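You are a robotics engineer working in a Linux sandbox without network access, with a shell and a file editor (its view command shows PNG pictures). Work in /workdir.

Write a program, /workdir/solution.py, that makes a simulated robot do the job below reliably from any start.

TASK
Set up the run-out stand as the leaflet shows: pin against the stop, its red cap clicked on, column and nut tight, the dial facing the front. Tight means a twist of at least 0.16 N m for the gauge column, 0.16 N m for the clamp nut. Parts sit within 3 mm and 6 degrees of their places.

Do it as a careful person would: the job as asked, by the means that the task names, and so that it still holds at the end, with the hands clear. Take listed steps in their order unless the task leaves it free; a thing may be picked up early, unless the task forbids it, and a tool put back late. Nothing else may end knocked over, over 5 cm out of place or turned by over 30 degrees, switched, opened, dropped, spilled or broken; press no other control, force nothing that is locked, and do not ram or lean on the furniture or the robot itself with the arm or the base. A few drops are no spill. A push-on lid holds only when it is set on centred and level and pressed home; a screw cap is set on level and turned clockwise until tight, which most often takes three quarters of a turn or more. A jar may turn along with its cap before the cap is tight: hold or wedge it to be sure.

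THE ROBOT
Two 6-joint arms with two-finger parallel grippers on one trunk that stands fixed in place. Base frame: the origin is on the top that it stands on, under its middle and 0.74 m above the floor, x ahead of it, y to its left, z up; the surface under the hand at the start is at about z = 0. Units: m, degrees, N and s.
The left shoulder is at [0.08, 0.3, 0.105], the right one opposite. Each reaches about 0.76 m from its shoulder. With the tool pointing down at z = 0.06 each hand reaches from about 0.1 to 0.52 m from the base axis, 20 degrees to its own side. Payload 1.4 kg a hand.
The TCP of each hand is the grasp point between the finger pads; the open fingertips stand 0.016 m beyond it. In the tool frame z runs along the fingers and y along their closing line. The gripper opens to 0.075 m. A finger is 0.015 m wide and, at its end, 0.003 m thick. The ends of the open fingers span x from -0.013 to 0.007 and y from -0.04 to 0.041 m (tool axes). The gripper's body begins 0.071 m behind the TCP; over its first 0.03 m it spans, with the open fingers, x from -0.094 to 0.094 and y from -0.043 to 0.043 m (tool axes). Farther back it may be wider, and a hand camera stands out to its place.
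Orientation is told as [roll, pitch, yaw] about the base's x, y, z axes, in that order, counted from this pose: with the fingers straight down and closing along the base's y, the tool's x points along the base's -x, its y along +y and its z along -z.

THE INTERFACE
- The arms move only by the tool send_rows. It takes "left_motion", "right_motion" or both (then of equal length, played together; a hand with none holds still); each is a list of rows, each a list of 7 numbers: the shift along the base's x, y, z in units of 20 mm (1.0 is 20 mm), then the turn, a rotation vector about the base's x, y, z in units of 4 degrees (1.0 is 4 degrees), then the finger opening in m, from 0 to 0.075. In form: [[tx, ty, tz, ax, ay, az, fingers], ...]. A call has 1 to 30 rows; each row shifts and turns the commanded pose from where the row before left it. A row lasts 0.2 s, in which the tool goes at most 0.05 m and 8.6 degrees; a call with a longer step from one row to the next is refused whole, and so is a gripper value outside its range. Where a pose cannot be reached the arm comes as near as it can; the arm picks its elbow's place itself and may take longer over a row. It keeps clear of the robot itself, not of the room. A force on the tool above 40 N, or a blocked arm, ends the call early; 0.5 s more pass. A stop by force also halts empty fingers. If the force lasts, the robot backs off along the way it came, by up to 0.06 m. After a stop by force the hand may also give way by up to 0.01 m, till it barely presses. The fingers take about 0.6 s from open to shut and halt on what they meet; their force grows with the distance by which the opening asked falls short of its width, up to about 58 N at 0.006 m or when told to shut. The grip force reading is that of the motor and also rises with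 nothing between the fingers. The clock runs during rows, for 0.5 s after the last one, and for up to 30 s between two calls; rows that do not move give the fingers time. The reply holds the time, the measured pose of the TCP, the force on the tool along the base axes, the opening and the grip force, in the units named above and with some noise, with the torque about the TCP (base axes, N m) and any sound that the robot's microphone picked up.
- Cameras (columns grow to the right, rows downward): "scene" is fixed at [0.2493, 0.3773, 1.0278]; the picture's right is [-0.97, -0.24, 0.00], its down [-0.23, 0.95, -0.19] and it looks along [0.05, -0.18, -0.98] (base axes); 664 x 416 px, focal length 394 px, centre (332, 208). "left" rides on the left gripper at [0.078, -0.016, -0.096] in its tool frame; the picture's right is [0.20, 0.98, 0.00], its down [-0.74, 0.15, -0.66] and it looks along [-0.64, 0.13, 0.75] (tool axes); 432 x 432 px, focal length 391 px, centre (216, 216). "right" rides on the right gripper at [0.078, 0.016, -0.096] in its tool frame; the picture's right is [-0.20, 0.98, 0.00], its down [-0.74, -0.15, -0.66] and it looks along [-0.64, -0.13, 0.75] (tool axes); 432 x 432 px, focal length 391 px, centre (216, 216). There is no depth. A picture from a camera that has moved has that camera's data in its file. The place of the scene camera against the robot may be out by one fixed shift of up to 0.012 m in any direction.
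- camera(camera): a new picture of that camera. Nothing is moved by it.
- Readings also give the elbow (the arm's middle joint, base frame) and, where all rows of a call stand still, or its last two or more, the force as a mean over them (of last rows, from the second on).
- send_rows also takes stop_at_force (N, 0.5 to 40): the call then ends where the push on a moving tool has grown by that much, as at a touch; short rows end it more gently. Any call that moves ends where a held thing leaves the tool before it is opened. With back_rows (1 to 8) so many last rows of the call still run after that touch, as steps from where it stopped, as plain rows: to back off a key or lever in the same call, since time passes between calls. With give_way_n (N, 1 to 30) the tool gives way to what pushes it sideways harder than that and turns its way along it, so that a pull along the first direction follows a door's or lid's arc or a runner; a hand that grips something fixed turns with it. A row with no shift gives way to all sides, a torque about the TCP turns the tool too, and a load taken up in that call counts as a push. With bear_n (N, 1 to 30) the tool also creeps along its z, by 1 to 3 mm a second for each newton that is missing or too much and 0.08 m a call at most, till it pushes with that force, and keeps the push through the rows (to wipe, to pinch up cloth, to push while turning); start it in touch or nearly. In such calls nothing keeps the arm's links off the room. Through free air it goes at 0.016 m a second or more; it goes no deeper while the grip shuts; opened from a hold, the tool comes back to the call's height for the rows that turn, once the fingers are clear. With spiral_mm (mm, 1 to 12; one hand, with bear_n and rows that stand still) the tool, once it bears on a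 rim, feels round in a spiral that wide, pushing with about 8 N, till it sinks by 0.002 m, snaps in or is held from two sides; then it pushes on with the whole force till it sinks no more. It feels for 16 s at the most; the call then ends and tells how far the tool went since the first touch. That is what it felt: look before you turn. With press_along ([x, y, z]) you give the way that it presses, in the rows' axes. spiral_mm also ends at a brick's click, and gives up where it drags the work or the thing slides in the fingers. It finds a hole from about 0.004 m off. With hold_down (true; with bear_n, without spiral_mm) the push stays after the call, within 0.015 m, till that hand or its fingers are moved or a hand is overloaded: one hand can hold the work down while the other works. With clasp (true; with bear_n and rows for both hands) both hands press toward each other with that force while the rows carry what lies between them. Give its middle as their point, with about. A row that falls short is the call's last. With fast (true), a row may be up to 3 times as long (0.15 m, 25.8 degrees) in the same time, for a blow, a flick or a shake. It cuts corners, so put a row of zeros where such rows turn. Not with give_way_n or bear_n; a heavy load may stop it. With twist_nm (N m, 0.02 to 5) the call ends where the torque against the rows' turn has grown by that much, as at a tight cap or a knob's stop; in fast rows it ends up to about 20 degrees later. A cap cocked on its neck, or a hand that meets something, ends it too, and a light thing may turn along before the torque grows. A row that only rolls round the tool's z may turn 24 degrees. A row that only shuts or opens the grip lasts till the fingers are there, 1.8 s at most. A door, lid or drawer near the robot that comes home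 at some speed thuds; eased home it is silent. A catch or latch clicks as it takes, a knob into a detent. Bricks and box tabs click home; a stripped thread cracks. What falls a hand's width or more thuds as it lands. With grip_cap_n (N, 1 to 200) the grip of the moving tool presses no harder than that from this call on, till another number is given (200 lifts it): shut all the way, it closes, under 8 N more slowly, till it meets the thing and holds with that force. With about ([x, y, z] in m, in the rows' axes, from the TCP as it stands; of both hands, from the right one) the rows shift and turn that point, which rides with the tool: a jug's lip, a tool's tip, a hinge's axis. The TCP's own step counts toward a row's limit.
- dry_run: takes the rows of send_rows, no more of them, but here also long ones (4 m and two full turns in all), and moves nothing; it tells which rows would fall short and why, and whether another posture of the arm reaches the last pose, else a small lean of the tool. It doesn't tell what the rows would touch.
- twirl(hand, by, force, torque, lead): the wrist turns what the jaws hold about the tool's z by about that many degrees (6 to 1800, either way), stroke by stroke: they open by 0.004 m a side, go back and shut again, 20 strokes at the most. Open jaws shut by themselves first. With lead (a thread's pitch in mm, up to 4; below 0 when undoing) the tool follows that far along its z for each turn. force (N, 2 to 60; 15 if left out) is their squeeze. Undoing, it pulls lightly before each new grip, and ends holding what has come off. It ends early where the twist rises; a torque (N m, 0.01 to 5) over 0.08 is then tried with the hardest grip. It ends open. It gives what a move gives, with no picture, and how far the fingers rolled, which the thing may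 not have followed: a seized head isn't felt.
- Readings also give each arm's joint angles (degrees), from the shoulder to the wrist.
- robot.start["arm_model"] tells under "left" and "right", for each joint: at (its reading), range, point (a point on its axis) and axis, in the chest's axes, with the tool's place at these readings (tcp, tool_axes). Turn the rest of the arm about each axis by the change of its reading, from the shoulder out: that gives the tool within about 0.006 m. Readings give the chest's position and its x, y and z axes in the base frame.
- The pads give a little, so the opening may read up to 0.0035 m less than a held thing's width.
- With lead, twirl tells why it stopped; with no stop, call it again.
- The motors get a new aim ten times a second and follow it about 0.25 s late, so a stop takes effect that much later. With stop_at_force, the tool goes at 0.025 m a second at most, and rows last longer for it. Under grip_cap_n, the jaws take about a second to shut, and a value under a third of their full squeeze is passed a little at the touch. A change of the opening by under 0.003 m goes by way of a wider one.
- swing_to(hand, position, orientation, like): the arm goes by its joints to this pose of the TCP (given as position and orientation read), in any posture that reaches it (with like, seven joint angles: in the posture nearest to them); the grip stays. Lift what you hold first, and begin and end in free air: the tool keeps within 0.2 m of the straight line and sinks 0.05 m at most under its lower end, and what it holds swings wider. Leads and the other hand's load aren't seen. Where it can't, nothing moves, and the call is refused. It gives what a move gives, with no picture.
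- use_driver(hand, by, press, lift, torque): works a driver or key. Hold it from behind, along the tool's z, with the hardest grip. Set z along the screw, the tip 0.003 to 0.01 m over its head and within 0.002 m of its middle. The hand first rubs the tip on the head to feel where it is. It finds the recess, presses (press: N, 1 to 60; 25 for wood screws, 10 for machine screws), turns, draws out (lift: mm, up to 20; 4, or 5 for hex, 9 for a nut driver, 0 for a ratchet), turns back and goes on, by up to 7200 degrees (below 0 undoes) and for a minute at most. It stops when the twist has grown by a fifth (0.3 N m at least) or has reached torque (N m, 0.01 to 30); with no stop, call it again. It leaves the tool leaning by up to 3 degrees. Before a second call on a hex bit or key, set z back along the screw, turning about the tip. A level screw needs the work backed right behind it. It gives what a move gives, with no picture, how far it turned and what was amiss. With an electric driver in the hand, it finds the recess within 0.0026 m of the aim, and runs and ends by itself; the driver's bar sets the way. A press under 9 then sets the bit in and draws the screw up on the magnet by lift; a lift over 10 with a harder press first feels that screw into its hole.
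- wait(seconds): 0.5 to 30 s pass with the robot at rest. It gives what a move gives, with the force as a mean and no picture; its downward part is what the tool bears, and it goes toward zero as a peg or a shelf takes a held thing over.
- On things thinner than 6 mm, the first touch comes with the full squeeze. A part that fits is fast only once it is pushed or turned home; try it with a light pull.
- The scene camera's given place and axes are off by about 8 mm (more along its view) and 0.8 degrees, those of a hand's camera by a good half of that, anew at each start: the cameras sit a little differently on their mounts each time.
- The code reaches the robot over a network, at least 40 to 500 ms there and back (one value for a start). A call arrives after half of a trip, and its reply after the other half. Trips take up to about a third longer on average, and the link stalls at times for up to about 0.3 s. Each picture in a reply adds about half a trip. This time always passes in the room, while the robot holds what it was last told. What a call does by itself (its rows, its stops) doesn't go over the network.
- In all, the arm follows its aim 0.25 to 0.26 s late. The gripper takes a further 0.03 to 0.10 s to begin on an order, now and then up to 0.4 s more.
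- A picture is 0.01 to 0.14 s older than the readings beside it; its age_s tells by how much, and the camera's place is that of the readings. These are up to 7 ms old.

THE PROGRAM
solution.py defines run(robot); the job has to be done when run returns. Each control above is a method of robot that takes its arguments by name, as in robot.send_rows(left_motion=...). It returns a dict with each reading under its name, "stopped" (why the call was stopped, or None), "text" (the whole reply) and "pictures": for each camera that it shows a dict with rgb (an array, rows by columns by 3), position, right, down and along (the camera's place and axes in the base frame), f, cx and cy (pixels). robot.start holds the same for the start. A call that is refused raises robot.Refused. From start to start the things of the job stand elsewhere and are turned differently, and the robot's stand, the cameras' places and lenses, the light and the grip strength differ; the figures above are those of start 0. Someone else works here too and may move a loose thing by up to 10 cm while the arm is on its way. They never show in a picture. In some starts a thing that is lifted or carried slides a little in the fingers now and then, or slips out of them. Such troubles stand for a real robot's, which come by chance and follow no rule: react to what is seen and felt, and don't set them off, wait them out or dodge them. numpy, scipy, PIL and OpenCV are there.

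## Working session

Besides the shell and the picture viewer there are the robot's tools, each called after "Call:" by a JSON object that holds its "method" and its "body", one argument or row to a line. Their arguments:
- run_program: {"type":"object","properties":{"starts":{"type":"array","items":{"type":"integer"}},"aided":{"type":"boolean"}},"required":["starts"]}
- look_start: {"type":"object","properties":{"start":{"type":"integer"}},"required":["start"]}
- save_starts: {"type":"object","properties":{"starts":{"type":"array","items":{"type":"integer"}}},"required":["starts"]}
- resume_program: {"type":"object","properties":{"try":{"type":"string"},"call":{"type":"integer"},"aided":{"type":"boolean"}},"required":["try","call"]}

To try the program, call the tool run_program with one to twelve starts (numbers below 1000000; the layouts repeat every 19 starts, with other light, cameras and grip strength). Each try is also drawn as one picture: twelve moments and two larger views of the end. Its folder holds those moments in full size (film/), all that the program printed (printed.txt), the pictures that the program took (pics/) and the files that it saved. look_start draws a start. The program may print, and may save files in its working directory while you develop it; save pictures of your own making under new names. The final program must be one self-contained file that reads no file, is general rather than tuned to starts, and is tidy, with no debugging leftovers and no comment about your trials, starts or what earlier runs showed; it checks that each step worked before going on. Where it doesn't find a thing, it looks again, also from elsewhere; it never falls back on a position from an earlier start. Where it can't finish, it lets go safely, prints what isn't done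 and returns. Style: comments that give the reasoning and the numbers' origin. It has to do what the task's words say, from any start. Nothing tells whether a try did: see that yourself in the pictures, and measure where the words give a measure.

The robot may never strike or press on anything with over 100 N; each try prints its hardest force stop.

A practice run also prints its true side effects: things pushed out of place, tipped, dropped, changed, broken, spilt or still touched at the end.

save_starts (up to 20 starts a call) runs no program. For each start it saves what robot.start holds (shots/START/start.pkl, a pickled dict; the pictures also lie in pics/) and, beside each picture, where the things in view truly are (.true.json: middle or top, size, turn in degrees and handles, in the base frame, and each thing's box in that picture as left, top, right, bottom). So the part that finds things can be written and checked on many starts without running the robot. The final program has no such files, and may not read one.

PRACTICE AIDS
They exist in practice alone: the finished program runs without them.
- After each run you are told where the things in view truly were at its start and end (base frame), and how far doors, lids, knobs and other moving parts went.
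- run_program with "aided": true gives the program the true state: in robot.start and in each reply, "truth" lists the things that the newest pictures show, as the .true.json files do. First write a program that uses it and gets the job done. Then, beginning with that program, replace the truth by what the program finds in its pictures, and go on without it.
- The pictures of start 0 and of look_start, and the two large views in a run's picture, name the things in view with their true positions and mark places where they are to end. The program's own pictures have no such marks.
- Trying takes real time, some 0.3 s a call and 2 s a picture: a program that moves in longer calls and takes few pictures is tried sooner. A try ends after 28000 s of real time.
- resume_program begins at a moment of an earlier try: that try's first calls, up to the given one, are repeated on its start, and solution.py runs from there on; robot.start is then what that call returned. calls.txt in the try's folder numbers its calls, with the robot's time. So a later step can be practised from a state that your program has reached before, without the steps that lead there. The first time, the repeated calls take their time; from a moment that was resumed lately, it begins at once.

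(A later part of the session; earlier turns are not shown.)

```bash
cd /workdir; cat src/e_hand.py src/i_job.py
```

```text
# ---------------------------------------------------------------- moving one hand

class Hand:
    """Takes true poses and postures, and turns them into rows for the motors."""
    STICK = DEG * np.array([0.05, 0.12, 0.2, 0.5, 0.5, 0.45])      # by how much friction makes each joint trail
    MOST_SAG = DEG * np.array([0.5, 0.8, 1, 1, 0.7, 0.7])          # a greater miss is not weight but an obstacle
    GIVE = 1 / np.array([220, 450, 400, 28, 20, 19])                # radians for each N m, from presses on the work
    DRAWN_IN = DEG * np.array([-25, 101, 99, 0, 0])                 # joints 2 to 6, with the hand well above the parts

    def __init__(self, robot, side):
        self.robot, self.side, self.arm = robot, side, Arm(robot.start, side)
        self.note(robot.start)
        self.aim, self.opening = self.read, OPEN        # the commanded pose is followed in the readings' terms
        self.sure = True                                # whether aim is exact; a stop leaves it a few mm off
        self.sense, self.sag = np.zeros(6), np.zeros(6)     # the command leads by sense * STICK + sag
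        self.width, self.snapped = None, False          # of what it holds; whether a snap was heard
        self.barred = []                                # postures that it has found no way to
        self.nominal = inv(self.read) @ camera_pose(robot.start['pictures'][side])
        self.survey = Survey(self.arm, self.nominal)

    def note(self, reply):
        self.reply, self.read = reply, read_pose(reply, self.side)
        self.q, self.gap = self.arm.solve(self.read), reply[self.side + '_finger_gap']
        self.force, self.moment = (np.array(reply[self.side + name]) for name in ('_contact_force', '_moment'))

    @property
    def tool(self):
        return self.survey.tool(self.q)

    def _row(self, step):
        return [*(step[:3] / 0.02).tolist(), *(step[3:] / (4 * DEG)).tolist(), self.opening]

    def send(self, aims, **options):
        """Rows through the commanded poses; gives the reason if they did not all run."""
        rows = []
        for step in map(difference, [self.aim, *aims], aims):
            count = int(max(np.linalg.norm(step[:3]) / 0.048, np.linalg.norm(step[3:]) / (8.4 * DEG))) + 1
            rows += count * [self._row(step / count)]
        self.aim = aims[-1]
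        for first in range(0, len(rows), 30):
            self.note(self.robot.send_rows(**{self.side + '_motion': rows[first:first + 30]}, **options))
            tap(self, aims[-1], len(rows), options)  #dbg
            self.snapped |= any(sound in str(self.reply.get('heard')) for sound in ('snap', 'click'))
            short = [key for key in self.reply if key.startswith(self.side + ' hand')]
            stopped = self.reply['stopped'] or ''.join(short)
            if stopped or 'bear_n' in options:      # the robot has dropped the other rows, or gone its own way
                self.aim, self.sure, self.sense = self.read, False, np.zeros(6)
                log('   STOP', stopped, self.force, self.gap)  #dbg
            if self.width and self.gap < self.width - 0.006:
                raise Dropped('the part has slipped out of the fingers')
            if stopped:
                return stopped

    def follow(self, postures, lead=0, **options):
        """Go through the given readings, each joint's command ahead of it by its friction."""
        commands = []
        for before, q in zip([self.q, *postures], postures):
            self.sense = np.clip(self.sense + (q - before) / (0.2 * DEG), -1, 1)
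            commands.append(q + self.sense * self.STICK + self.sag + lead)
        return self.send(self.arm.chain(np.array(commands))[0], **options)

    def must(self, postures, **options):
        stopped = self.follow(postures, **options)
        if stopped:
            raise Setback('the arm did not get through: ' + stopped)

    def press(self, T, point, force):
        """At a true pose, push with a point of the tool: each joint's command leads by what that force bends it.

        The wrist is ten times softer than the arm, so a command that merely lay beyond the work would push askew.
        """
        q = self.survey.motor_joints(T)
        _, axes, joints = self.arm.chain(self.survey.true_joints(q))
        if np.isnan(q).any():
            raise Setback('the way leads out of reach')
        self.must([q, q], lead=self.GIVE * (np.cross(axes, apply(T, point) - joints) @ force))

    def grip(self, opening, **options):
        self.opening = float(np.clip(opening, 0, OPEN))
        self.send([self.aim] * 2, **options)

    def resume(self):
        """In free air, make the commanded pose a known one again; rows only tell steps from it."""
        if not self.sure:
            read = self.read
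            try:
                self.note(self.robot.swing_to(hand=self.side, position=self.reply[self.side + '_position'],
                                              orientation=self.reply[self.side + '_orientation'],
                                              like=self.reply[self.side + '_joint angles']))
            except self.robot.Refused:
                log('   resume refused')  #dbg
                return
            self.aim, self.sure, self.sense = read, True, np.zeros(6)

    def paced(self, postures, speed):
        """Postures along straight lines in joint space that ease in and out; speed is in metres a row."""
        fine = np.concatenate([np.linspace(a, b, 40) for a, b in zip(postures, postures[1:])])
        poses = self.arm.chain(fine)[0]
        swing = np.linalg.norm(np.diff(poses[:, :3, :3], axis=0), axis=(1, 2)) / 2 ** 0.5
        way = np.r_[0, np.cumsum(np.maximum(np.linalg.norm(np.diff(poses[:, :3, 3], axis=0), axis=1), 0.27 * swing))]
        marks = [0.0]
        while marks[-1] < way[-1]:
            marks.append(marks[-1] + min(speed, 0.004 + 0.45 * min(1.6 * marks[-1], way[-1] - marks[-1])))
        return np.stack([np.interp(marks[1:] or marks, way, joint) for joint in fine.T], 1)

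    def draw_in(self):
        """Up and in toward the arm's own foot, without a swing to the side, where nothing has been seen yet."""
        first = self.arm.solve(shifted(self.read, 0.04 * Z - 0.07 * about(Z, self.q[0] / DEG)[:, 0]))
        first = np.clip(first, self.arm.limits[:, 0] + 3 * DEG, self.arm.limits[:, 1] - 3 * DEG)
        self.must(self.paced([self.q, first, np.r_[self.q[0], self.DRAWN_IN]], 0.03))

    def allowed(self, postures):
        """Whether the robot, which keeps clear of itself, would go all this way."""
        aims = self.arm.chain(np.array(postures))[0]
        rows = [self._row(step) for step in map(difference, [self.aim, *aims], aims)]
        try:
            return 'short' not in self.robot.dry_run(**{self.side + '_motion': rows})['text']
        except self.robot.Refused:
            return False

    def line(self, T, step=0.008, start=None, **options):
        """Straight to a true pose, in rows of that length at the most."""
        start = self.tool if start is None else start
        way = difference(start, T)
        count = int(max(np.linalg.norm(way[:3]), 0.2 * np.linalg.norm(way[3:])) / step) + 1
        postures = self.survey.motor_joints(np.array([moved(start, way * (i + 1) / count) for i in range(count)]))
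        if np.isnan(postures).any():
            raise Setback('the way leads out of reach')
        self.must(postures, **options)

    def settle(self, T, point=(0, 0, 0), within=0.0007, tries=4):
        """Come to rest with a point of the tool as near as may be to where it is at T."""
        self.line(T)
        want, goal = self.survey.motor_joints(T), apply(T, point)
        for _ in range(tries):
            tool, axes, joints = self.arm.chain(self.survey.true_joints(self.q))
            miss, level = goal - apply(tool, point), np.linalg.norm(difference(tool, T)[3:]) < 0.5 * DEG
            if level and np.linalg.norm(miss) < within:
                break
            behind = want - self.q
            self.sag = np.clip(self.sag + 0.6 * behind * (self.sense * np.sign(behind) > 0.99), -self.MOST_SAG, self.MOST_SAG)
            if level:       # the wrist sticks most, so the three big joints make up the rest
                want = self.q + np.r_[np.linalg.solve(np.cross(axes[:3], goal - joints[:3]).T, miss), 0, 0, 0]
                self.sense[3:] *= 0.5
            else:
                want = self.survey.motor_joints(T)
            self.must([want])

    def look(self):
        picture = self.robot.camera(camera=self.side)['pictures'][self.side]
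        self.read = camera_pose(picture) @ inv(self.nominal)
        self.q = self.arm.solve(self.read)
        view = View(picture, self.q, self.gap)
        view.set_hand(self.survey.mount)
        return view

    def seat_camera(self, view):
        """Fit the fingers in a picture: that tells where the camera sits on the hand."""
        mount, covariance = self.survey.mount_prior
        to_tool = carried(inv(mount))
        covariance = to_tool @ covariance @ to_tool.T
        match = View(view.picture, view.q, view.gap).match(fingers(view.gap), inv(mount), covariance)
        if match and match.score > 0.45:
            to_camera = carried(inv(match.pose))
            covariance = np.linalg.inv(np.linalg.inv(covariance) + 0.1 * match.H)   # neighbouring points err alike
            self.survey.mount_prior = (inv(match.pose), to_camera @ covariance @ to_camera.T)
            self.survey.adjust(2)
            return True
        return False


# ---------------------------------------------------------------- keeping clear

def robot_body(hands, resting):
    """The camera mast at the origin, the feet of both arms, and the arms that do not move."""
    body = Shape().lathe([(55, 0, 0), (55, 60, 0), (25, 120, 0), (25, 900, 0)])
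    for hand in hands:
        body.fill(Shape().block((-38, -101, 0), (38, 101, 22)).lathe([(45, 0, 0), (45, 140, 0)]), frame(p=hand.arm.foot))
    for hand in resting:
        tool, _, joints = hand.arm.chain(hand.q)
        for a, b in zip(joints[1:4] / MM, joints[2:5] / MM):
            body.lathe([(50, -45, 0), (50, np.linalg.norm(b - a) + 45, 0)], a, unit(b - a))
        body.fill(Shape().block((-100, -65, -170), (100, 65, -50)).block((-65, -60, -50), (10, 60, 16)), tool)
    return body


def hand_balls(gap, mount):
    """Balls (centre, radius) in tool axes that fill the fingers, the gripper's body and the camera."""
    balls, half = [], gap / 2 / MM
    for z in (13, 7, 0, -8, -17, -27, -39, -52):
        back, front, inner, outer = (np.interp(-z, -FINGER[:, 0], column) for column in FINGER.T[1:])
        r = (outer - inner) / 2
        for x in np.linspace(back + r, front - r, 2 + int((front - back) / 25)):
            balls += [(x, side * (half + inner + r), z, r) for side in (-1, 1)]
    roots = [(-84, 24, -62, 12), (-78, 14, -66, 14), (-54, 17, -66, 15), (-28, 17, -66, 15), (-4, 18, -66, 14)]
    balls += [(x, side * (half + y), z, r) for x, y, z, r in roots for side in (-1, 1)]
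    balls += [(x, y, -80, 15) for x in (-81, -44, -7) for y in (-29, 0, 29)]        # the fingers' rails
    balls += [(-44, 0, -108, 36), (-44, 0, -150, 36), (-82, 0, -102, 18)]           # the motors
    camera = apply(mount, [0, 0, -0.013]) / MM                                      # a 26 mm cube on a stalk
    balls += [(*camera, 21)] + [(*(camera + s * ([-15, 0, -110] - camera)), 10) for s in (0.3, 0.55, 0.8)]
    return np.array(balls) * MM


def link_balls(axes, joints):
    """Centres and radii of balls along the forearm and round the wrist's motors, for a stack of postures."""
    centres = [(1 - s) * joints[:, 2] + s * joints[:, 3] for s in (0.3, 0.5, 0.75, 1)]
    return np.stack(centres + [joints[:, 4], joints[:, 4] - 0.062 * axes[:, 4]], 1), np.array([0.045] * 4 + [0.04, 0.044])


def shape_balls(shape, pose):
    """Points all over a shape's solids, as balls of no size."""
    points = []
    for corners in shape.corners:
        corners = corners[::1 + len(corners) // 13]
        for a, b in itertools.combinations(corners, 2):
            points += list(np.linspace(a, b, 2 + int(np.linalg.norm(b - a) / 0.012)))
    points, kept = np.array(points), []
    far = np.linalg.norm(points - points.mean(0), axis=1)
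    while len(kept) < 60 and far.max() > 0.004:
        kept.append(points[far.argmax()])
        far = np.minimum(far if len(kept) > 1 else np.inf, np.linalg.norm(points - kept[-1], axis=1))
    return np.c_[apply(pose, kept), np.zeros(len(kept))]


class Space:
    """How much room the arm has among given obstacles, and ways that keep it."""
    FAR = 0.04                                  # more room than this is of no interest
    TRAVEL = [0.4, 0.4, 0.3, 0.2, 0.2, 0.1]     # how far each joint moves the hand, in metres a radian

    def __init__(self, hand, obstacles, gap, load=None):
        self.hand, self.survey, self.obstacles = hand, hand.survey, obstacles
        self.balls = np.r_[hand_balls(gap, self.survey.mount), np.zeros((0, 4)) if load is None else load]

    def room(self, q):
        """For each posture, the least distance to an obstacle or the table."""
        tool, axes, joints = self.hand.arm.chain(self.survey.true_joints(q))
        links, thickness = link_balls(axes, joints)
        centres = np.concatenate([self.balls[:, :3] @ tool[:, :3, :3].transpose(0, 2, 1) + tool[:, None, :3, 3], links], 1)
        radii = np.broadcast_to(np.r_[self.balls[:, 3], thickness], centres.shape[:2])
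        room = np.minimum(centres[..., 2] - radii, self.FAR)
        low, high = centres.min(1) - 0.045 - self.FAR, centres.max(1) + 0.045 + self.FAR
        for corners, planes in zip(self.obstacles.corners, self.obstacles.solids):
            near = (low < corners.max(0)).all(1) & (high > corners.min(0)).all(1)
            if near.any():
                outside = np.maximum(corners.min(0) - centres[near], centres[near] - corners.max(0)).max(2)
                close = outside - radii[near] < self.FAR
                outside[close] = np.maximum(outside[close], (centres[near][close] @ planes[:, :3].T + planes[:, 3]).max(1))
                room[near] = np.minimum(room[near], outside - radii[near])
        # The camera on its stalk can also meet the upper arm.
        upper, eye = unit(joints[:, 2] - joints[:, 1]), tool[:, :3, 3] + tool[:, :3, :3] @ self.survey.mount[:3, 3] - joints[:, 1]
        along = np.clip((eye * upper).sum(1, keepdims=True), 0, self.hand.arm.links[0])
        return np.minimum(room.min(1), np.linalg.norm(eye - along * upper, axis=1) - 0.065)

    def cost(self, poses, spare=0.008):
        """For each row of poses that the tool is to pass: 0 if easy, more if tight, inf if not possible."""
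        q = self.survey.motor_joints(poses)
        margin = self.hand.arm.margin(q).min(1)
        cost, ok = np.full(len(q), np.inf), margin > 2
        for barred in self.hand.barred:
            ok &= np.linalg.norm((q - barred) * self.TRAVEL, axis=2).min(1) > 0.025
        if ok.any():
            room = self.room(q[ok].reshape(-1, 6)).reshape(-1, q.shape[1]).min(1)
            cost[ok] = np.where(room > 0.1 * spare, 6 * np.maximum(0, 1 - room / spare) ** 2, np.inf)
            cost[ok] += 2 * np.maximum(0, 1 - margin[ok] / 10) ** 2
        return cost

    def _raised(self, q, up, inward):
        """A posture higher up and nearer to the arm's foot; the tool tilts where the wrist runs out."""
        arm = self.hand.arm
        T = shifted(arm.chain(q)[0], up * Z - inward * about(Z, q[0] / DEG)[:, 0])
        return np.clip(arm.solve(T), arm.limits[:, 0] + 3 * DEG, arm.limits[:, 1] - 3 * DEG)

    def _price(self, route, least):
        dense = np.concatenate([np.linspace(a, b, 2 + int(abs(b - a).max() / (2.5 * DEG))) for a, b in zip(route, route[1:])])
        steps = np.linalg.norm(np.diff(dense, axis=0) * self.TRAVEL, axis=1)
        way, room = np.r_[0, np.cumsum(steps)], self.room(dense)
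        # The tool strays by up to a centimetre when it moves fast, less where it eases in and out.
        need = np.minimum(0.02, np.minimum(room[0] + 0.3 * way, room[-1] + 0.3 * (way[-1] - way)))
        return np.inf if room.min() < least else way[-1] + 3 * np.maximum(0, need - room).max() / 0.02

    def routes(self, goal):
        """Lists of postures from where the arm is to the goal, the easy ones first."""
        start = self.hand.q
        least = min(0.008, *self.room(np.array([start, goal]))) - 0.002
        fine = 0.25 + np.linalg.norm((goal - start) * self.TRAVEL)
        heights = [self.hand.arm.chain(q)[0][2, 3] for q in (start, goal)]
        options, poor = [[start, goal]], []
        for inward, up in itertools.product((0, 0.06, 0.14), (0.02, 0.05, 0.09, 0.14, 0.2)):
            a, b = (self._raised(q, max(heights) + up - z, inward) for q, z in zip((start, goal), heights))
            first, last = (self._raised(q, min(up, 0.05), 0) for q in (start, goal))
            options += [start, a, goal], [start, b, goal], [start, a, b, goal], [start, first, a, b, last, goal]
        for route in options:
            if not np.isnan(route).any():
                price = self._price(route, least)
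                if price < fine:
                    yield route
                elif price < np.inf:
                    poor.append((price, route))
        for _, route in sorted(poor, key=lambda entry: entry[0]):
            yield route

    def reach(self, goal, speed=0.035, then=()):
        """Go to a posture by a free way, if the robot would also go on from there to further poses."""
        if not self.hand.arm.margin(goal) > 1:
            return False
        if self.room(goal[None])[0] > 0:
            for route in itertools.islice(self.routes(goal), 5):
                postures = self.hand.paced(route, speed)
                if self.hand.allowed([*postures[::-1 - len(postures) // 24][::-1], *map(self.survey.motor_joints, then)]):
                    self.hand.sag *= 0.5        # it differs with the posture
                    self.hand.must(postures)
                    self.hand.resume()
                    return True
        log('   no route', (goal / DEG).round())  #dbg
        self.hand.barred.append(goal)
        return False

    def go(self, T, speed=0.035, then=()):
        return self.reach(self.survey.motor_joints(T), speed, then)

    def viewpoints(self, target, toward, distance, below=0.2):
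        """Tool poses, best first, from which the camera looks at a point from a given direction.

        below sets the point that far (as a slope) from the picture's middle, away from the fingers.
        """
        heading = bearing(target - self.hand.arm.foot)
        grid = np.array(list(itertools.product(range(-105, 106, 15), range(-50, 41, 10), (-25, 0, 25))))
        R = about(Z, heading) @ Rotation.from_euler('ZYX', grid, degrees=True).as_matrix() @ DOWN
        mount = self.survey.mount
        sight = R @ mount[:3, :3] @ unit([0, -below, 1])
        poses = np.tile(np.eye(4), (len(R), 1, 1))
        poses[:, :3, :3], poses[:, :3, 3] = R, target - distance * sight - R @ mount[:3, 3]
        q = self.survey.motor_joints(poses)
        cost = np.arccos(np.clip(-sight @ toward, -1, 1)) / (10 * DEG) + 0.3 * abs(q - self.hand.q).sum(1)
        cost[~(self.hand.arm.margin(q) > 4)] = np.inf
        order = np.argsort(cost)[:min(60, np.isfinite(cost).sum())]
        cost = cost[order] + self.cost(poses[order, None], 0.03) * 2
        return [poses[order[i]] for i in np.argsort(cost) if cost[i] < np.inf]


# ---------------------------------------------------------------- the job

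class Job:
    """Goes through the leaflet's steps, and makes good what goes wrong on the way."""
    TRIES = 10      # for one step

    def __init__(self, robot):
        self.robot, self.hands = robot, [Hand(robot, side) for side in ('left', 'right')]
        self.bench = self.finder = self.fitter = None
        self.parts = {}     # the thing that serves for each step, once it is chosen

    def begin(self):
        """Find the work, with the arm that is nearer to it."""
        for hand in self.hands:
            hand.draw_in()
        feet, known = np.array([hand.arm.foot for hand in self.hands]), robot_body(self.hands, self.hands)
        scene = View(self.robot.camera(camera='scene')['pictures']['scene'])
        leaflet, middle = in_scene(scene, LEAFLET, known, feet), np.array([0.3, 0, 0])
        if leaflet is not None:
            known.fill(LEAFLET.shape, leaflet).fill(WALL, leaflet)
            middle = apply(leaflet, -0.29 * Y)      # the work lies in front of it
        plate = in_scene(scene, PLATE, known, feet)
        middle = middle if plate is None else plate[:3, 3]
        for hand in sorted(self.hands, key=lambda hand: np.linalg.norm(hand.arm.foot - middle)):
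            log('arm', hand.side, middle, leaflet is not None and show(leaflet))  #dbg
            self.bench = Bench(hand, robot_body(self.hands, [other for other in self.hands if other is not hand]))
            self.finder, self.fitter = Finder(self.bench, middle), Fitter(self.bench)
            if leaflet is not None:
                self.bench.enter(Thing(LEAFLET), leaflet, doubt([20, 20, 0.5], [0.3, 0.3, 2]))
            if self.finder.first():
                return
        raise Setback('no base plate is to be seen within reach')

    def recover(self, trouble, seat, again):
        """Get the hand clear and the map right; where trouble comes again, the part gets a new grip."""
        bench, hand, fitter = self.bench, self.bench.hand, self.fitter
        lost, hints = getattr(trouble, 'thing', None), []
        if isinstance(trouble, Dropped):
            lost, width, hand.width = bench.held, hand.width, None
            hints = [bench.survey.poses[lost.key], bench.pose(bench.plate) @ seat]
            bench.enter(lost, bench.pose(lost), doubt(5, 5))
            bench.held = None
            hand.grip(width + PLAY / 2)
        fitter.withdraw()
        if lost:
            self.finder.again(lost, bench.pose(lost), hints)
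            fitter.looked_for = lost
        elif bench.held and again:
            fitter.put_away(seat)

    def step(self, number):
        (kind, seat), bench, trouble = STEPS[number], self.bench, None
        if number not in self.parts:
            goal = apply(bench.pose(bench.plate), seat[:3, 3])
            self.parts[number] = min(bench.loose(kind), key=lambda thing: np.linalg.norm(bench.pose(thing)[:3, 3] - goal))
        thing, bench.hand.barred = self.parts[number], []
        for attempt in range(self.TRIES):
            log('STEP', number, kind.name, trouble or '', 't=%.0f' % bench.hand.reply['time']); dump(bench, number, attempt)  #dbg
            try:
                if trouble:
                    self.recover(trouble, seat, attempt % 2 == 0)
                if thing not in bench.things:
                    raise Missing(thing)
                return self.fitter.fit(thing, seat)
            except Setback as setback:
                print('%s: %s' % (kind.name, str(setback)[:80]))
                trouble = setback
        raise Setback('gave up on the ' + kind.name)

    def check(self):
        """Look the finished stand over from both sides; gives the steps that no longer hold."""
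        bench, doubtful = self.bench, dict(self.parts)
        for heading in -45, 45:
            view = bench.inspect(apply(bench.pose(bench.plate), 0.07 * Z), heading, 50, 0.28)
            for number, thing in list(doubtful.items()) if view else ():
                if self.fitter.measure(view, thing, STEPS[number][1])[1] < 0.002:
                    del doubtful[number]
        log('doubtful', list(doubtful))  #dbg

    def finish(self):
        """Put down what the hand still holds, and draw it clear."""
        bench, hand = self.bench, self.bench.hand
        self.fitter.withdraw()
        if bench.held:
            self.fitter.set_down(bench.rests(bench.held))
        bench.space().reach(np.r_[hand.q[0], hand.DRAWN_IN])


def run(robot):
    job = Job(robot)
    try:
        job.begin()
        for number in range(len(STEPS)):
            job.step(number)
        job.check()
    except Setback as setback:
        print(setback)
    try:
        if job.bench:
            job.finish()
    except Setback as setback:
        print(setback)
    undone = [kind.name for number, (kind, _) in enumerate(STEPS) if number not in job.parts or job.parts[number].seat is None]
    print('Not fitted: ' + ', '.join(undone) if undone else 'The stand is set up.')
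    log('END', undone, 't=%.0f' % job.hands[0].robot.camera(camera='scene').get('time', 0))  #dbg
```

```bash
cd /workdir; cat src/f_bench.py src/b_parts.py
```

```text
# ---------------------------------------------------------------- what is known to be where

# A place for a part: its pose, the direction from which it is entered, how far the part slides in,
# and how much it is disliked.
Place = namedtuple('Place', 'pose way depth cost', defaults=[Z, 0, 0])


class Thing:
    """Loose, it has a key in the survey; fitted, a seat on the plate."""

    def __init__(self, kind):
        self.kind, self.key, self.seat = kind, None, None


class Bench:
    """The map of the table, as one hand sees it."""
    # Shares of a thing's edge: 0.65 to 0.9 are found where it is, up to 0.5 where it is half a width off.
    FAINT, GOOD, SURE = 0.3, 0.45, 0.56

    def __init__(self, hand, body):
        self.hand, self.survey, self.body = hand, hand.survey, body
        self.things, self.plate = [], Thing(PLATE)
        self.held, self.hold = None, None       # the thing in the hand, and its pose in the tool's frame
        self.unsure = Shape()                   # where things may stand that are not on the map
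        self.spots = []                         # on the table, where no stranger lies
        self.scene_eye = None
        self.keys = itertools.count()

    def pose(self, thing):
        if thing is self.held:
            return self.hand.tool @ self.hold
        return self.survey.poses[thing.key] if thing.seat is None else self.pose(self.plate) @ thing.seat

    def loose(self, kind):
        return [thing for thing in self.things if thing.kind is kind and thing.seat is None]

    def poses(self, kind):
        return [self.pose(thing) for thing in self.loose(kind)]

    def fitted(self):
        return [thing for thing in self.things if thing.seat is not None]

    def enter(self, thing, pose, covariance):
        """Put a thing on the map, or anew after it may have moved."""
        thing.key, thing.seat = next(self.keys), None
        self.survey.place(thing.key, pose, covariance)
        if thing not in self.things:
            self.things.append(thing)

    def stand(self, but=None):
        """The plate and all that sits on it, as one shape."""
        shape = Shape().join(PLATE.shape, np.eye(4))
        for thing in self.fitted():
            if thing is not but:
                shape.join(thing.kind.shape, thing.seat)
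        return shape

    def solids(self, but=(), seen_from=np.eye(4)):
        shape = Shape()
        for thing in self.things:
            if thing not in but:
                shape.fill(thing.kind.shape, inv(seen_from) @ self.pose(thing))
        return shape

    def screens(self, view, but):
        """All that may hide something in a picture, in the camera's frame."""
        shape = self.solids([*but, self.held], self.survey.camera(view.q))
        if self.held and self.held not in but:
            shape.fill(self.held.kind.shape, inv(self.survey.mount) @ self.hold)
        return shape

    def obstacles(self, but=()):
        shape = self.solids([*but, self.held]).fill(self.body, np.eye(4))
        for pose in self.poses(LEAFLET):
            shape.fill(WALL, pose)
        return shape

    def space(self, gap=None, loaded=True, but=()):
        load = shape_balls(self.held.kind.shape, self.hold) if self.held and loaded else None
        gap = max(self.hand.gap, self.hand.opening) if gap is None else gap
        return Space(self.hand, self.obstacles(but).fill(self.unsure, np.eye(4)), gap, load)

    def sunk(self, thing):
        """How far a thing must rise to be out of the holder."""
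        foot = self.pose(thing)[:3, 3]
        inside = any(HOLDER.shape.distance(apply(inv(holder), foot)) < -0.006 for holder in self.poses(HOLDER))
        return HOLDER_TOP * MM - foot[2] if inside else 0.0

    def rests(self, thing):
        """Places where a part can lie while the hand takes a new grip."""
        kind, obstacles = thing.kind, self.obstacles([thing])
        spots, foot = [], self.hand.arm.foot

        def worth(spot):        # room round it for a leaning hand, and a distance at which the arm is nimble
            return min(obstacles.distance(spot + 0.01 * Z), 0.1) - 0.5 * abs(np.linalg.norm(spot - foot) - 0.29)

        for spot in sorted(self.spots, key=worth, reverse=True):
            if len(spots) < 3 and all(np.linalg.norm(spot - other) > 0.1 for other in spots):
                spots.append(spot)
        if kind.radius < 0.035:     # from a higher place the hand can take a low part from the side
            spots += [apply(holder, MM * np.array([x, 0, HOLDER_TOP])) for holder in self.poses(HOLDER) for x in (-62, -27, 35, 62)]
            spots += [apply(self.pose(self.plate), MM * np.array([x, 35, SEAT])) for x in (-72, 72)]
        places = []
        for stance, period in kind.stances[kind in HOLES:]:     # those from the holder cannot stand by themselves
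            for spot, heading in itertools.product(spots, np.arange(0, period, 30)):
                pose = frame(about(Z, heading), spot) @ stance
                points = apply(pose, np.concatenate(kind.shape.corners))
                points[:, 2] = np.maximum(points[:, 2], spot[2] + 0.009)
                if obstacles.distance(points).min() > 0.007:
                    rolls = len(kind.turns) >= ROUND and abs(stance[2, 2]) < 0.5
                    places.append(Place(pose, cost=9 * rolls))
        return places

    def sight(self, view, thing, least=GOOD, off=0):
        """Look for a loose thing, or the whole stand, where the map has it, or some mm off; a good match refines the map."""
        whole = thing is self.plate
        shape = self.stand() if whole else thing.kind.shape
        expected, covariance = self.survey.expect(view.q, thing.key)
        spread = in_axes(doubt([off, off, 0.4 * off], [0.1 * off, 0.1 * off, 0.5 * off]), self.pose(thing)[:3, :3])
        match = view.match(shape, expected, covariance + spread, self.screens(view, [thing] + (self.fitted() if whole else [])))
        if match: log('  sight', thing.kind.name, 'score %.2f len %d' % (match.score, match.length), six(offset(expected, match.pose)), snap(thing.kind.name, view, [(shape, match.pose)]))  #dbg
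        if match and match.score > least:
            if off:
                self.enter(thing, self.pose(thing), spread)
            self.survey.add(thing.key, view.q, match)
            return match

    def inspect(self, target, heading, slant, distance):
        """A picture of a point, from a heading (0 is the arm's side) and a slant from the vertical."""
        toward = about(Z, bearing(self.hand.arm.foot - target) + heading) @ about(Y, slant) @ Z
        space = self.space()
        if any(space.go(T) for T in space.viewpoints(target, toward, distance)[:3]):
            return self.hand.look()

    def scene(self):
        return View(self.hand.robot.camera(camera='scene')['pictures']['scene'])

    def watch(self, view=None):
        """Raise Missing if a picture shows bare mat where the map has a thing: it may now stand in the way."""
        eye = self.survey.camera(view.q) if view else self.scene_eye
        if eye is None:
            return
        view = view or self.scene()
        for thing in self.things:
            kind, seen = thing.kind, inv(eye) @ self.pose(thing)
            # A pin or a rod mirrors the mat too well for this test.
            if thing.seat is None and thing is not self.held and kind not in (PIN, ROD, LEAFLET):
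                if view.shows(apply(seen, kind.middle), -kind.radius):
                    mask = view.cover(kind.shape, seen)
                    share = (view.colours[cv2.dilate(mask, np.ones((7, 7))) > 0] != MAT).sum() / mask.sum()
                    if share < 0.3: log('   watch', kind.name, 'scene' if view.q is None else 'hand', '%.2f' % share)  #dbg
                    if share < (0.5 if kind in (PLATE, HOLDER) else 0.03):
                        raise Missing(thing)


# ---------------------------------------------------------------- the hand and the parts, in millimetres

# Cuts through a finger in tool axes: z, x at its back and front, y inside and outside from half the opening.
FINGER = np.array([(13.4, -4.8, 7.0, -0.2, 2.7), (-12.9, -28.6, 6.9, 0.7, 7.5), (-52, -62.7, 7.1, 3.2, 23.7)])
OPEN = 0.075


def fingers(gap):
    shape = Shape(2.5)
    for side in (-1, 1):
        cuts = [np.array([(x, side * (gap / 2 / MM + y), z) for x, y in ((back, i), (front, i), (front, o), (back, o))])
                for z, back, front, i, o in FINGER]
        shape.line(cuts[0][0], cuts[0][1]).line(cuts[0][1], cuts[0][2])
        for a, b in zip(cuts, cuts[1:]):
            shape.solid(np.r_[a, b]).line(a[0], b[0]).line(a[2], b[2]).line(a[1], b[1], weight=0.3)
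    return shape


# The sizes of the parts were measured in close-ups of the hand cameras. Each part's frame lies in the middle
# of its foot. On the plate, x runs from the stop to the cap and y from the front to the back.
PLATE_TOP, PIN_LINE, SOCKET, DOWELS, ROD_HOLE, STUD = 22.0, -33.5, -85.2, 45.1, 8.5, 44.5
HOLDER_TOP, DIAL_HUB = 46.0, 72.5


def base_plate():
    shape = Shape(4).box((-103.9, -65.8, 2.6), (103.9, 65.8, PLATE_TOP))
    shape.spacing = 1.5
    # What shows of a hole in the black plate is the foot of its 1.5 mm chamfer.
    shape.loop([(SOCKET + 8.5 * a, PIN_LINE + 8.5 * b, PLATE_TOP - 1.5) for a, b in ((-1, -1), (1, -1), (1, 1), (-1, 1))], 1.5 * Z)
    shape.ring((0, ROD_HOLE, PLATE_TOP - 1.5), 5.2, sunk=1.5)
    pegs = [(a * DOWELS, PIN_LINE + 13 * b, 3, 6.6) for a in (-1, 1) for b in (-1, 1)] + [(0, STUD, 4, 5.5)]
    for x, y, radius, height in pegs:
        shape.ring((x, y, PLATE_TOP + height), radius).block((x - 2, y - 2, PLATE_TOP), (x + 2, y + 2, PLATE_TOP + 6))
    return shape


def vee_block():
    outline = (-22, 0), (22, 0), (22, 40), (12, 40), (0, 28), (-12, 40), (-22, 40)
    shape = Shape().prism([(-13, y, z) for y, z in outline], 26 * X).block((-13, -22, 0), (13, 22, 28))
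    for side in (-1, 1):
        shape.solid([(x, side * y, z) for x in (-13, 13) for y, z in ((0, 28), (22, 28), (22, 40), (12, 40))])
    return shape


def end_stop():
    return Shape().box((-8, -8, 0), (8, 8, 61.4))


def test_pin():
    return Shape(2.5).lathe([(6, 0.4, 1), (6, 137.8, 1), (4, 137.8, 0), (4, 149.5, 1)])


def red_cap():
    return Shape().lathe([(18, 0, 1), (18, 13.1, 0.5), (15.3, 16.6, 0.5)]).ring((0, 0, 0), 5.2, weight=0.7)


def gauge_column():
    return Shape().lathe([(13.9, 0, 1), (13.7, 15, 1), (8, 15, 0.5), (8, 81.6, 1), (3.8, 81.6, 0), (3.8, 88.6, 0.5)])


def height_sleeve():
    return Shape().lathe([(12, 0, 1), (12, 50.7, 1)]).ring((0, 0, 50.2), 8.4, sunk=0.6)


def guide_rod():
    return Shape(2).lathe([(5, 0.5, 1), (5, 93.5, 1)])


def gauge_arm():
    shape = Shape(2.5).box((-15, -54, 0), (15, 54, 15.9))
    shape.spacing = 1.5
    for y, radius in ((38, 8.3), (2, 5.3), (-40, 4.2)):
        shape.ring((0, y, 14.9), radius, sunk=1).ring((0, y, 15.9), radius + 1, weight=0.5)
    return shape


def clamp_nut():
    return Shape().lathe([(8.5, 0, 1), (8.5, 9.5, 0), (15.8, 9.5, 1), (15.8, 20.3, 1)]).ring((0, 0, 20.3), 4.5, weight=0.5)


def dial_gauge():
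    body = [(25, -9.6, 1), (28, -8.7, 0), (28, -3.6, 1), (27.5, -3.6, 0), (27.5, 9.5, 1)]
    stem = [(1.8, 0, 0.3), (1.8, 17.5, 0), (4, 17.5, 1), (4, 40.4, 0), (6.8, 40.4, 1), (6.8, 46, 0)]
    shape = Shape(2).lathe(body, (0, 0, DIAL_HUB), Y).ring((0, -9.9, DIAL_HUB), 1.9, Y, weight=0.5)
    return shape.lathe(stem).lathe([(3.9, 100, 0), (3.9, 108.5, 1)])


def gauge_holder():
    return Shape(3).box((-88, -27, 0), (88, 27, HOLDER_TOP))


def leaflet():
    shape = Shape(6).prism([(-210, -96, 0), (-210, 96, 0), (-210, 39, 265)], 420 * X)
    shape.solid([(x, y, z) for x in (-210, 210) for y, z in ((-96, 0), (96, 0), (39, 265))])
    return shape


# pose: of the tool in the part's frame; width: of the part between the pads; cost: how much it is disliked.
Grip = namedtuple('Grip', 'pose width cost')
MAT, RED, BLUE, BRASS, GREY = range(5)      # grey stands for white and black too
STEEP = range(-10, 51, 10)


def grips(point, width, tilts, best, heading=0, deep=0, cost=0.0):
    """Grips that bring the pads, deep mm beyond the TCP, to a point of the part.

    The fingers lean by each tilt toward the heading; the camera then is under them.
    """
    return [Grip(at(*point, about(Z, heading) @ about(Y, -tilt) @ DOWN) @ at(0, 0, -deep), width * MM,
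                 cost + abs(tilt - best) / 25) for tilt in tilts]


def makeshifts(point, width, deeps, heading=0):
    """Grips from all round, for a part that has fallen over; the nearer to the fingertips, the less sure."""
    return [grips(point, width, [tilt], tilt, heading, deep, 2 + deep / 8)[0] for tilt in range(0, 360, 10) for deep in deeps]


class Kind:
    """One kind of thing, and how it is handled."""

    def __init__(self, name, shape, folds=1, flips=False, colour=GREY, falls=(), grips=(), depth=0, way=Z):
        self.name, self.shape, self.colour, self.grips = name, shape, colour, grips
        self.depth, self.way = depth * MM, way      # how far it slides home, and from which side of the plate
        points = np.concatenate([*shape.corners, shape.edges[:, :3]])
        self.middle = (points.min(0) + points.max(0)) / 2
        self.radius = np.linalg.norm(points - self.middle, axis=1).max()
        centred = frame(p=self.middle)
        self.turns = np.array([frame(about(Z, 360 * i / folds)) for i in range(folds)])     # that leave it the same
        if flips:
            self.turns = np.r_[self.turns, centred @ frame(about(X, 180)) @ inv(centred) @ self.turns]
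        # How it can lie on the table, with its middle over the origin, and after how many degrees that looks the same.
        self.stances = []
        for R in [np.eye(3), *falls]:
            place = -R @ self.middle * [1, 1, 0] - (points @ R[2]).min() * Z * bool(self.stances)
            self.stances.append((frame(R, place), 360 / (self.turns[:, :3, :3] @ R[2] @ R[2] > 0.999).sum()))


WALL = Shape().block((-900, 90, 0), (900, 300, 900))      # in the leaflet's frame: nothing behind it is safe
ROUND = 24
LYING, ON_EDGE, OVER = about(Y, 90), about(X, 90), about(Y, 180)
PLATE = Kind('base plate', base_plate())
HOLDER = Kind('holder', gauge_holder(), 2)
LEAFLET = Kind('leaflet', leaflet())
VEE = Kind('vee block', vee_block(), 2, falls=[LYING, ON_EDGE, OVER], depth=9,
           grips=grips((0, 0, 26), 44, STEEP, 5) + grips((0, 0, 22), 26, STEEP, 5, 90, cost=0.5)
           + makeshifts((0, 0, 22), 44, (3, 8)) + makeshifts((0, 0, 20), 26, (2, 7), 90))
STOP = Kind('end stop', end_stop(), 4, True, BRASS, [LYING], depth=11,
            grips=grips((0, 0, 46), 16, STEEP, 10) + makeshifts((0, 0, 42), 16, (8, 11)))
PIN = Kind('test pin', test_pin(), ROUND, falls=[LYING], depth=7,
           grips=[grip for z in (66, 76, 88) for grip in grips((0, 0, z), 12, range(35, 76, 10), 60, deep=6)
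                  + grips((0, 0, z), 12, (-75, -65, -55), -65, deep=6, cost=0.5)] + makeshifts((0, 0, 76), 12, (10, 13)))
CAP = Kind('red cap', red_cap(), ROUND, colour=RED, falls=[OVER, LYING], depth=12, way=X,
           grips=grips((0, 0, 11), 36, (0, 20, 30, 35, 40, 50, 60, 70, 80), 70, deep=9)
           + makeshifts((0, 0, 11), 36, (9,)) + makeshifts((0, 0, 6), 36, (9,)))
COLUMN = Kind('gauge column', gauge_column(), ROUND, falls=[about(Y, 94.2)], depth=7,
              grips=grips((0, 0, 62), 16, STEEP, 0) + makeshifts((0, 0, 45), 16, (6, 9)))
SLEEVE = Kind('height sleeve', height_sleeve(), ROUND, True, BLUE, [LYING], depth=74,
              grips=grips((0, 0, 36), 24, STEEP, 10) + grips((0, 0, 26), 24, STEEP, 10, cost=0.5)
              + makeshifts((0, 0, 32), 24, (4, 8)))
ROD = Kind('guide rod', guide_rod(), ROUND, True, falls=[LYING], depth=11,
           grips=grips((0, 0, 70), 10, STEEP, 20) + grips((0, 0, 80), 10, STEEP, 20) + makeshifts((0, 0, 66), 10, (11, 14)))
ARM = Kind('gauge arm', gauge_arm(), falls=[LYING, LYING.T], depth=23,
           grips=[grip for heading in (90, -90) for y in (-3, -25, 20)
                  for grip in grips((0, y, 11), 30, range(-30, 41, 10), 0, heading, 8, abs(y) / 20)])
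NUT = Kind('clamp nut', clamp_nut(), ROUND, falls=[OVER, LYING], depth=7,
           grips=grips((0, 0, 15), 32, range(0, 41, 10), 0, deep=5) + makeshifts((0, 0, 15), 32, (6,)) + makeshifts((0, 0, 12), 32, (10,)))
DIAL = Kind('dial gauge', dial_gauge(), falls=[ON_EDGE, ON_EDGE.T], depth=40,
            grips=grips((0, -2, DIAL_HUB), 56, range(0, 61, 10), 30, 90) + grips((0, 0, 75), 20, range(0, 61, 10), 30, cost=1)
            + grips((0, 0, 75), 20, range(0, 61, 10), 30, 180, cost=1) + makeshifts((0, -2, DIAL_HUB), 56, (7, 10), 90))

SCREWED = COLUMN, NUT
HOLES = {PIN: (62, 8), ROD: (8, 18), DIAL: (-62, 6)}      # along the holder, and the height of the hole's floor

# The leaflet's steps, with each part's place on the plate. A 12 mm pin lies 6 * sqrt(2) above the root of a vee.
SEAT = 22.6     # the plate's true top; its edge, which is what shows, is chamfered
PIN_HEIGHT = SEAT + 28 + 8.5
STEPS = [(VEE, at(-DOWELS, PIN_LINE, SEAT)),
         (VEE, at(DOWELS, PIN_LINE, SEAT)),
         (STOP, at(SOCKET, PIN_LINE, SEAT - 11.6)),
         (PIN, at(SOCKET + 8, PIN_LINE, PIN_HEIGHT, LYING)),
         (CAP, at(SOCKET + 8 + 138, PIN_LINE, PIN_HEIGHT, LYING)),
         (COLUMN, at(0, STUD, SEAT)),
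         (SLEEVE, at(0, STUD, SEAT + 16.4)),
         (ROD, at(0, ROD_HOLE, SEAT - 11.6)),
         (ARM, at(0, STUD - 38, SEAT + 67)),
         (NUT, at(0, STUD, SEAT + 83)),
         (DIAL, at(0, PIN_LINE, PIN_HEIGHT + 6.4))]
```

```bash
cd /workdir; cat dev/t11.py; cat dev/debug.py; cat dev/lg.sh; cat dev/t10.py; sed -n 1,200p src/c_arm.py | head -75
```

```text
from lib import *
import pickle,json,glob,time,sys
KINDS={'stand base':PLATE,'vee block':VEE,'end stop':STOP,'stepped test pin':PIN,'guide rod':ROD,'height sleeve':SLEEVE,'gauge arm':ARM,'dial gauge':DIAL,'turning cap':CAP,'gauge column':COLUMN,'clamp nut':NUT,'gauge holder':HOLDER,'leaflet':LEAFLET}
def truth_pose(t): return frame(about(Z,t['yaw']),[*t['centre'][:2],t['foot_top_z'][0]])
class R: pass
def world(s):
    from data import load
    D=load(s);r=R();r.start=D['start'];T={}
    for L in [v['truth'] for v in D['views'] if v['truth']]+[r.start['truth']]:
        for t in (L['things'] if isinstance(L,dict) else L): T[t['name']+(str(np.round(t['centre'],1)) if 'vee' in t['name'] else '')]=t
    hands=[Hand(r,x) for x in('left','right')];h,idle=hands if s not in(10,14,15) else hands[::-1]
    idle.q=np.r_[idle.q[0],Hand.DRAWN_IN]
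    b=Bench(h,robot_body(hands,[idle]))
    for t in T.values():
        k=KINDS.get(t['name'])
        if k: b.enter(b.plate if k is PLATE else Thing(k),truth_pose(t),doubt(1,1))
    b.spots=[b.pose(t)[:3,3]*[1,1,0] for t in b.things if t.kind.grips and not b.sunk(t)]
    return b
import pickle as _pickle, time as _time
import warnings; warnings.filterwarnings("ignore",message="Gimbal")
np.set_printoptions(precision=2,suppress=True,linewidth=200)
_LOG=[None,0,_time.time()]
def log(*a):
    if _LOG[0] is None: _LOG[0]=open('log.txt','w')
    print('[%4d]'%(_time.time()-_LOG[2]),*a,file=_LOG[0],flush=True)
def six(v): return (np.asarray(v)*np.r_[[1000]*3,[1/DEG]*3]).round(2)
def show(T): return '%s %s'%((T[:3,3]*1000).round(1),Rotation.from_matrix(T[:3,:3]).as_euler('xyz',degrees=True).round(1))
def draw(view,items,scale=2):
    im=cv2.resize(np.ascontiguousarray(view.rgb[:,:,::-1]),None,fx=scale,fy=scale,interpolation=cv2.INTER_CUBIC)
    for k,(shape,pose) in enumerate(items):
        P=view.trace(shape,pose)[0]
        for u in (view.pixels(apply(pose,P))+0.5)*scale-0.5:
            cv2.circle(im,(int(round(u[0]*4)),int(round(u[1]*4))),3,[(0,255,255),(255,0,255),(255,255,0),(0,0,255)][k%4],-1,cv2.LINE_AA,2)
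    return im
def snap(tag,view,items):
    _LOG[1]+=1
    cv2.imwrite('d%03d_%s.jpg'%(_LOG[1],tag.replace(' ','_')),draw(view,items)[::-1,::-1][100:],[1,88])
    return _LOG[1]
_TAP=[]
def tap(h,aim,n,options):
    extra={k:v for k,v in h.reply.items() if k not in h.robot.start and 'mean force' not in k and 'joints allow' not in k and k!='stops so far'}
    if extra: log('   KEYS',str(extra)[:400])
    _TAP.append(dict(side=h.side,t=h.reply['time'],aim=h.arm.solve(aim),q=h.q,n=n,opt=options,stopped=h.reply['stopped'],force=h.force,moment=h.reply[h.side+'_moment'],joints=h.reply[h.side+'_joint angles']))
    if len(_TAP)%10==0: _pickle.dump(_TAP,open('tap.pkl','wb'))
def dump(b,number,attempt):
    s=b.survey
    _pickle.dump(dict(side=b.hand.side,q=b.hand.q,errors=s.errors,mount=s.mount,spots=b.spots,barred=b.hand.barred,things=[(t.kind.name,b.pose(t),t.seat,t is b.held) for t in b.things]),open('state_%02d_%d.pkl'%(number,attempt),'wb'))
#!/bin/bash
# lg.sh RUN from-regex [n] [exclude-regex]
f=$(ls /workdir/runs/$1/log.txt)
awk -v p="$2" '$0~p{f=1} f' $f | grep -v "${4:-zzzz}" | head -${3:-40} | sed 's/  */ /g; s/\[ /[/g; s/ \]/]/g' | cut -c1-${W:-150}
from t11 import *
import lib
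lib.log=lambda *a:None
for s in map(int,sys.argv[1:]) if sys.argv[1:] else range(19):
    b=world(s);out=[];t0=time.time()
    for kind,seat in STEPS:
        th=b.loose(kind)
        if not th: out.append('    -    ');continue
        th=th[0];P=b.pose(b.plate);goal=Place(P@seat,P[:3,:3]@kind.way,kind.depth);tag=''
        for _ in range(3):
            pl,c=Planner(b,th,kind.grips).first_leg(Place(b.pose(th),Z,b.sunk(th)),goal)
            if pl is goal: break
            tag+='H' if pl.pose[2,3]>0.03 else 'T';b.enter(th,pl.pose,doubt(1,1))
        th.seat=seat
        out.append('%2s%4.1f/%3d'%(tag,c[0][0].cost,round(angle(-Z,c[0][0].pose[:3,2]))) if c else '   NONE   ')
    print('%2d'%s,*out,round(time.time()-t0,1),round(np.linalg.norm(P[:3,3]-b.hand.arm.foot),2),flush=True)

# ---------------------------------------------------------------- the arm and its errors

def read_pose(reply, side):
    R = Rotation.from_euler('xyz', reply[side + '_orientation'], degrees=True).as_matrix()
    return frame(R @ DOWN, reply[side + '_position'])


def camera_pose(picture):
    axes = np.array([picture['right'], picture['down'], picture['along']]).T
    return frame(Rotation.from_matrix(axes).as_matrix(), picture['position'])


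class Arm:
    """A turn about z, three hinges about y, then x and z through the wrist point.

    Lengths and limits come from arm_model. Angles count from the arm standing straight up.
    """

    def __init__(self, start, side):
        model, real = start['arm_model'][side], [0, 1, 3, 4, 5, 6]     # the third joint is a blank
        chest = np.array(start['chest position'])
        point, axis = np.array(model['point'])[real] + chest, unit(np.array(model['axis'])[real])
        tool = frame(Rotation.from_matrix(np.array(model['tool_axes']).T).as_matrix(), model['tcp'] + chest)
        wrist = point[5] + axis[5] * (axis[5] @ (point[4] - point[5]))
        self.foot = np.r_[point[0, :2], 0.0]
        self.shoulder = np.array([np.linalg.norm((point[1] - self.foot)[:2]), point[1, 2]])
        self.links = np.linalg.norm(np.diff(np.r_[point[1:4], [wrist]], axis=0), axis=1)
        self.wrist = apply(inv(tool), wrist)
        q = self.solve(tool)
        sign = np.sign((self.chain(q)[1] * axis).sum(1))
        travel = DEG * (np.array(model['range'])[real] - np.array(model['at'])[real, None])
        self.limits = np.sort(q[:, None] + sign[:, None] * travel, axis=1)

    def chain(self, q):
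        """The tool's pose, the joints' axes and a point on each, for one posture or a stack."""
        c, s = np.cos(q)[..., None], np.sin(q)[..., None]
        ahead = c[..., 0, :] * X + s[..., 0, :] * Y
        left = np.cross(Z, ahead)
        points = [self.foot + 0 * ahead, self.foot + self.shoulder[0] * ahead + self.shoulder[1] * Z]
        for i, length in enumerate(self.links):
            pitch = q[..., 1:i + 2].sum(-1)[..., None]
            along = np.sin(pitch) * ahead + np.cos(pitch) * Z
            points.append(points[-1] + length * along)
        x = np.cross(left, along)
        y, z = c[..., 4, :] * left + s[..., 4, :] * along, c[..., 4, :] * along - s[..., 4, :] * left
        T = np.zeros(q.shape[:-1] + (4, 4)) + np.eye(4)
        T[..., :3, :3] = np.stack([c[..., 5, :] * x + s[..., 5, :] * y, c[..., 5, :] * y - s[..., 5, :] * x, z], -1)
        T[..., :3, 3] = points[-1] - T[..., :3, :3] @ self.wrist
        return T, np.stack([Z + 0 * z, left, left, left, x, z], -2), np.stack(points + points[-1:], -2)

    def solve(self, T):
        """The joint angles for one pose or a stack; NaN beyond the arm's length."""
        R = T[..., :3, :3]
        w = T[..., :3, 3] + R @ self.wrist - self.foot
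        heading = np.arctan2(w[..., 1], w[..., 0])
        c, s = np.cos(heading)[..., None], np.sin(heading)[..., None]
        ahead, left = c * R[..., 0, :] + s * R[..., 1, :], c * R[..., 1, :] - s * R[..., 0, :]
        pitch = np.arctan2(ahead[..., 2], R[..., 2, 2]) % (2 * np.pi)
        a, b, drop = self.links
        r = np.hypot(w[..., 0], w[..., 1]) - self.shoulder[0] - drop * np.sin(pitch)
        z = w[..., 2] - self.shoulder[1] - drop * np.cos(pitch)
        with np.errstate(invalid='ignore'):
            elbow = np.arccos((r * r + z * z - a * a - b * b) / (2 * a * b))
        lift = np.arctan2(r, z) - np.arctan2(b * np.sin(elbow), a + b * np.cos(elbow))
        side, roll = -np.arcsin(np.clip(left[..., 2], -1, 1)), np.arctan2(left[..., 0], left[..., 1])
        return np.stack([heading, lift, elbow, pitch - lift - elbow, side, roll], -1)

    def margin(self, q):
        """Degrees to the nearest joint limit; an elbow within 10 degrees of straight counts as one."""
        room = np.minimum(q - self.limits[:, 0], self.limits[:, 1] - q).min(-1)
        return np.nan_to_num(np.minimum(room, q[..., 2] - 10 * DEG) / DEG, nan=-99)


class Survey:
```

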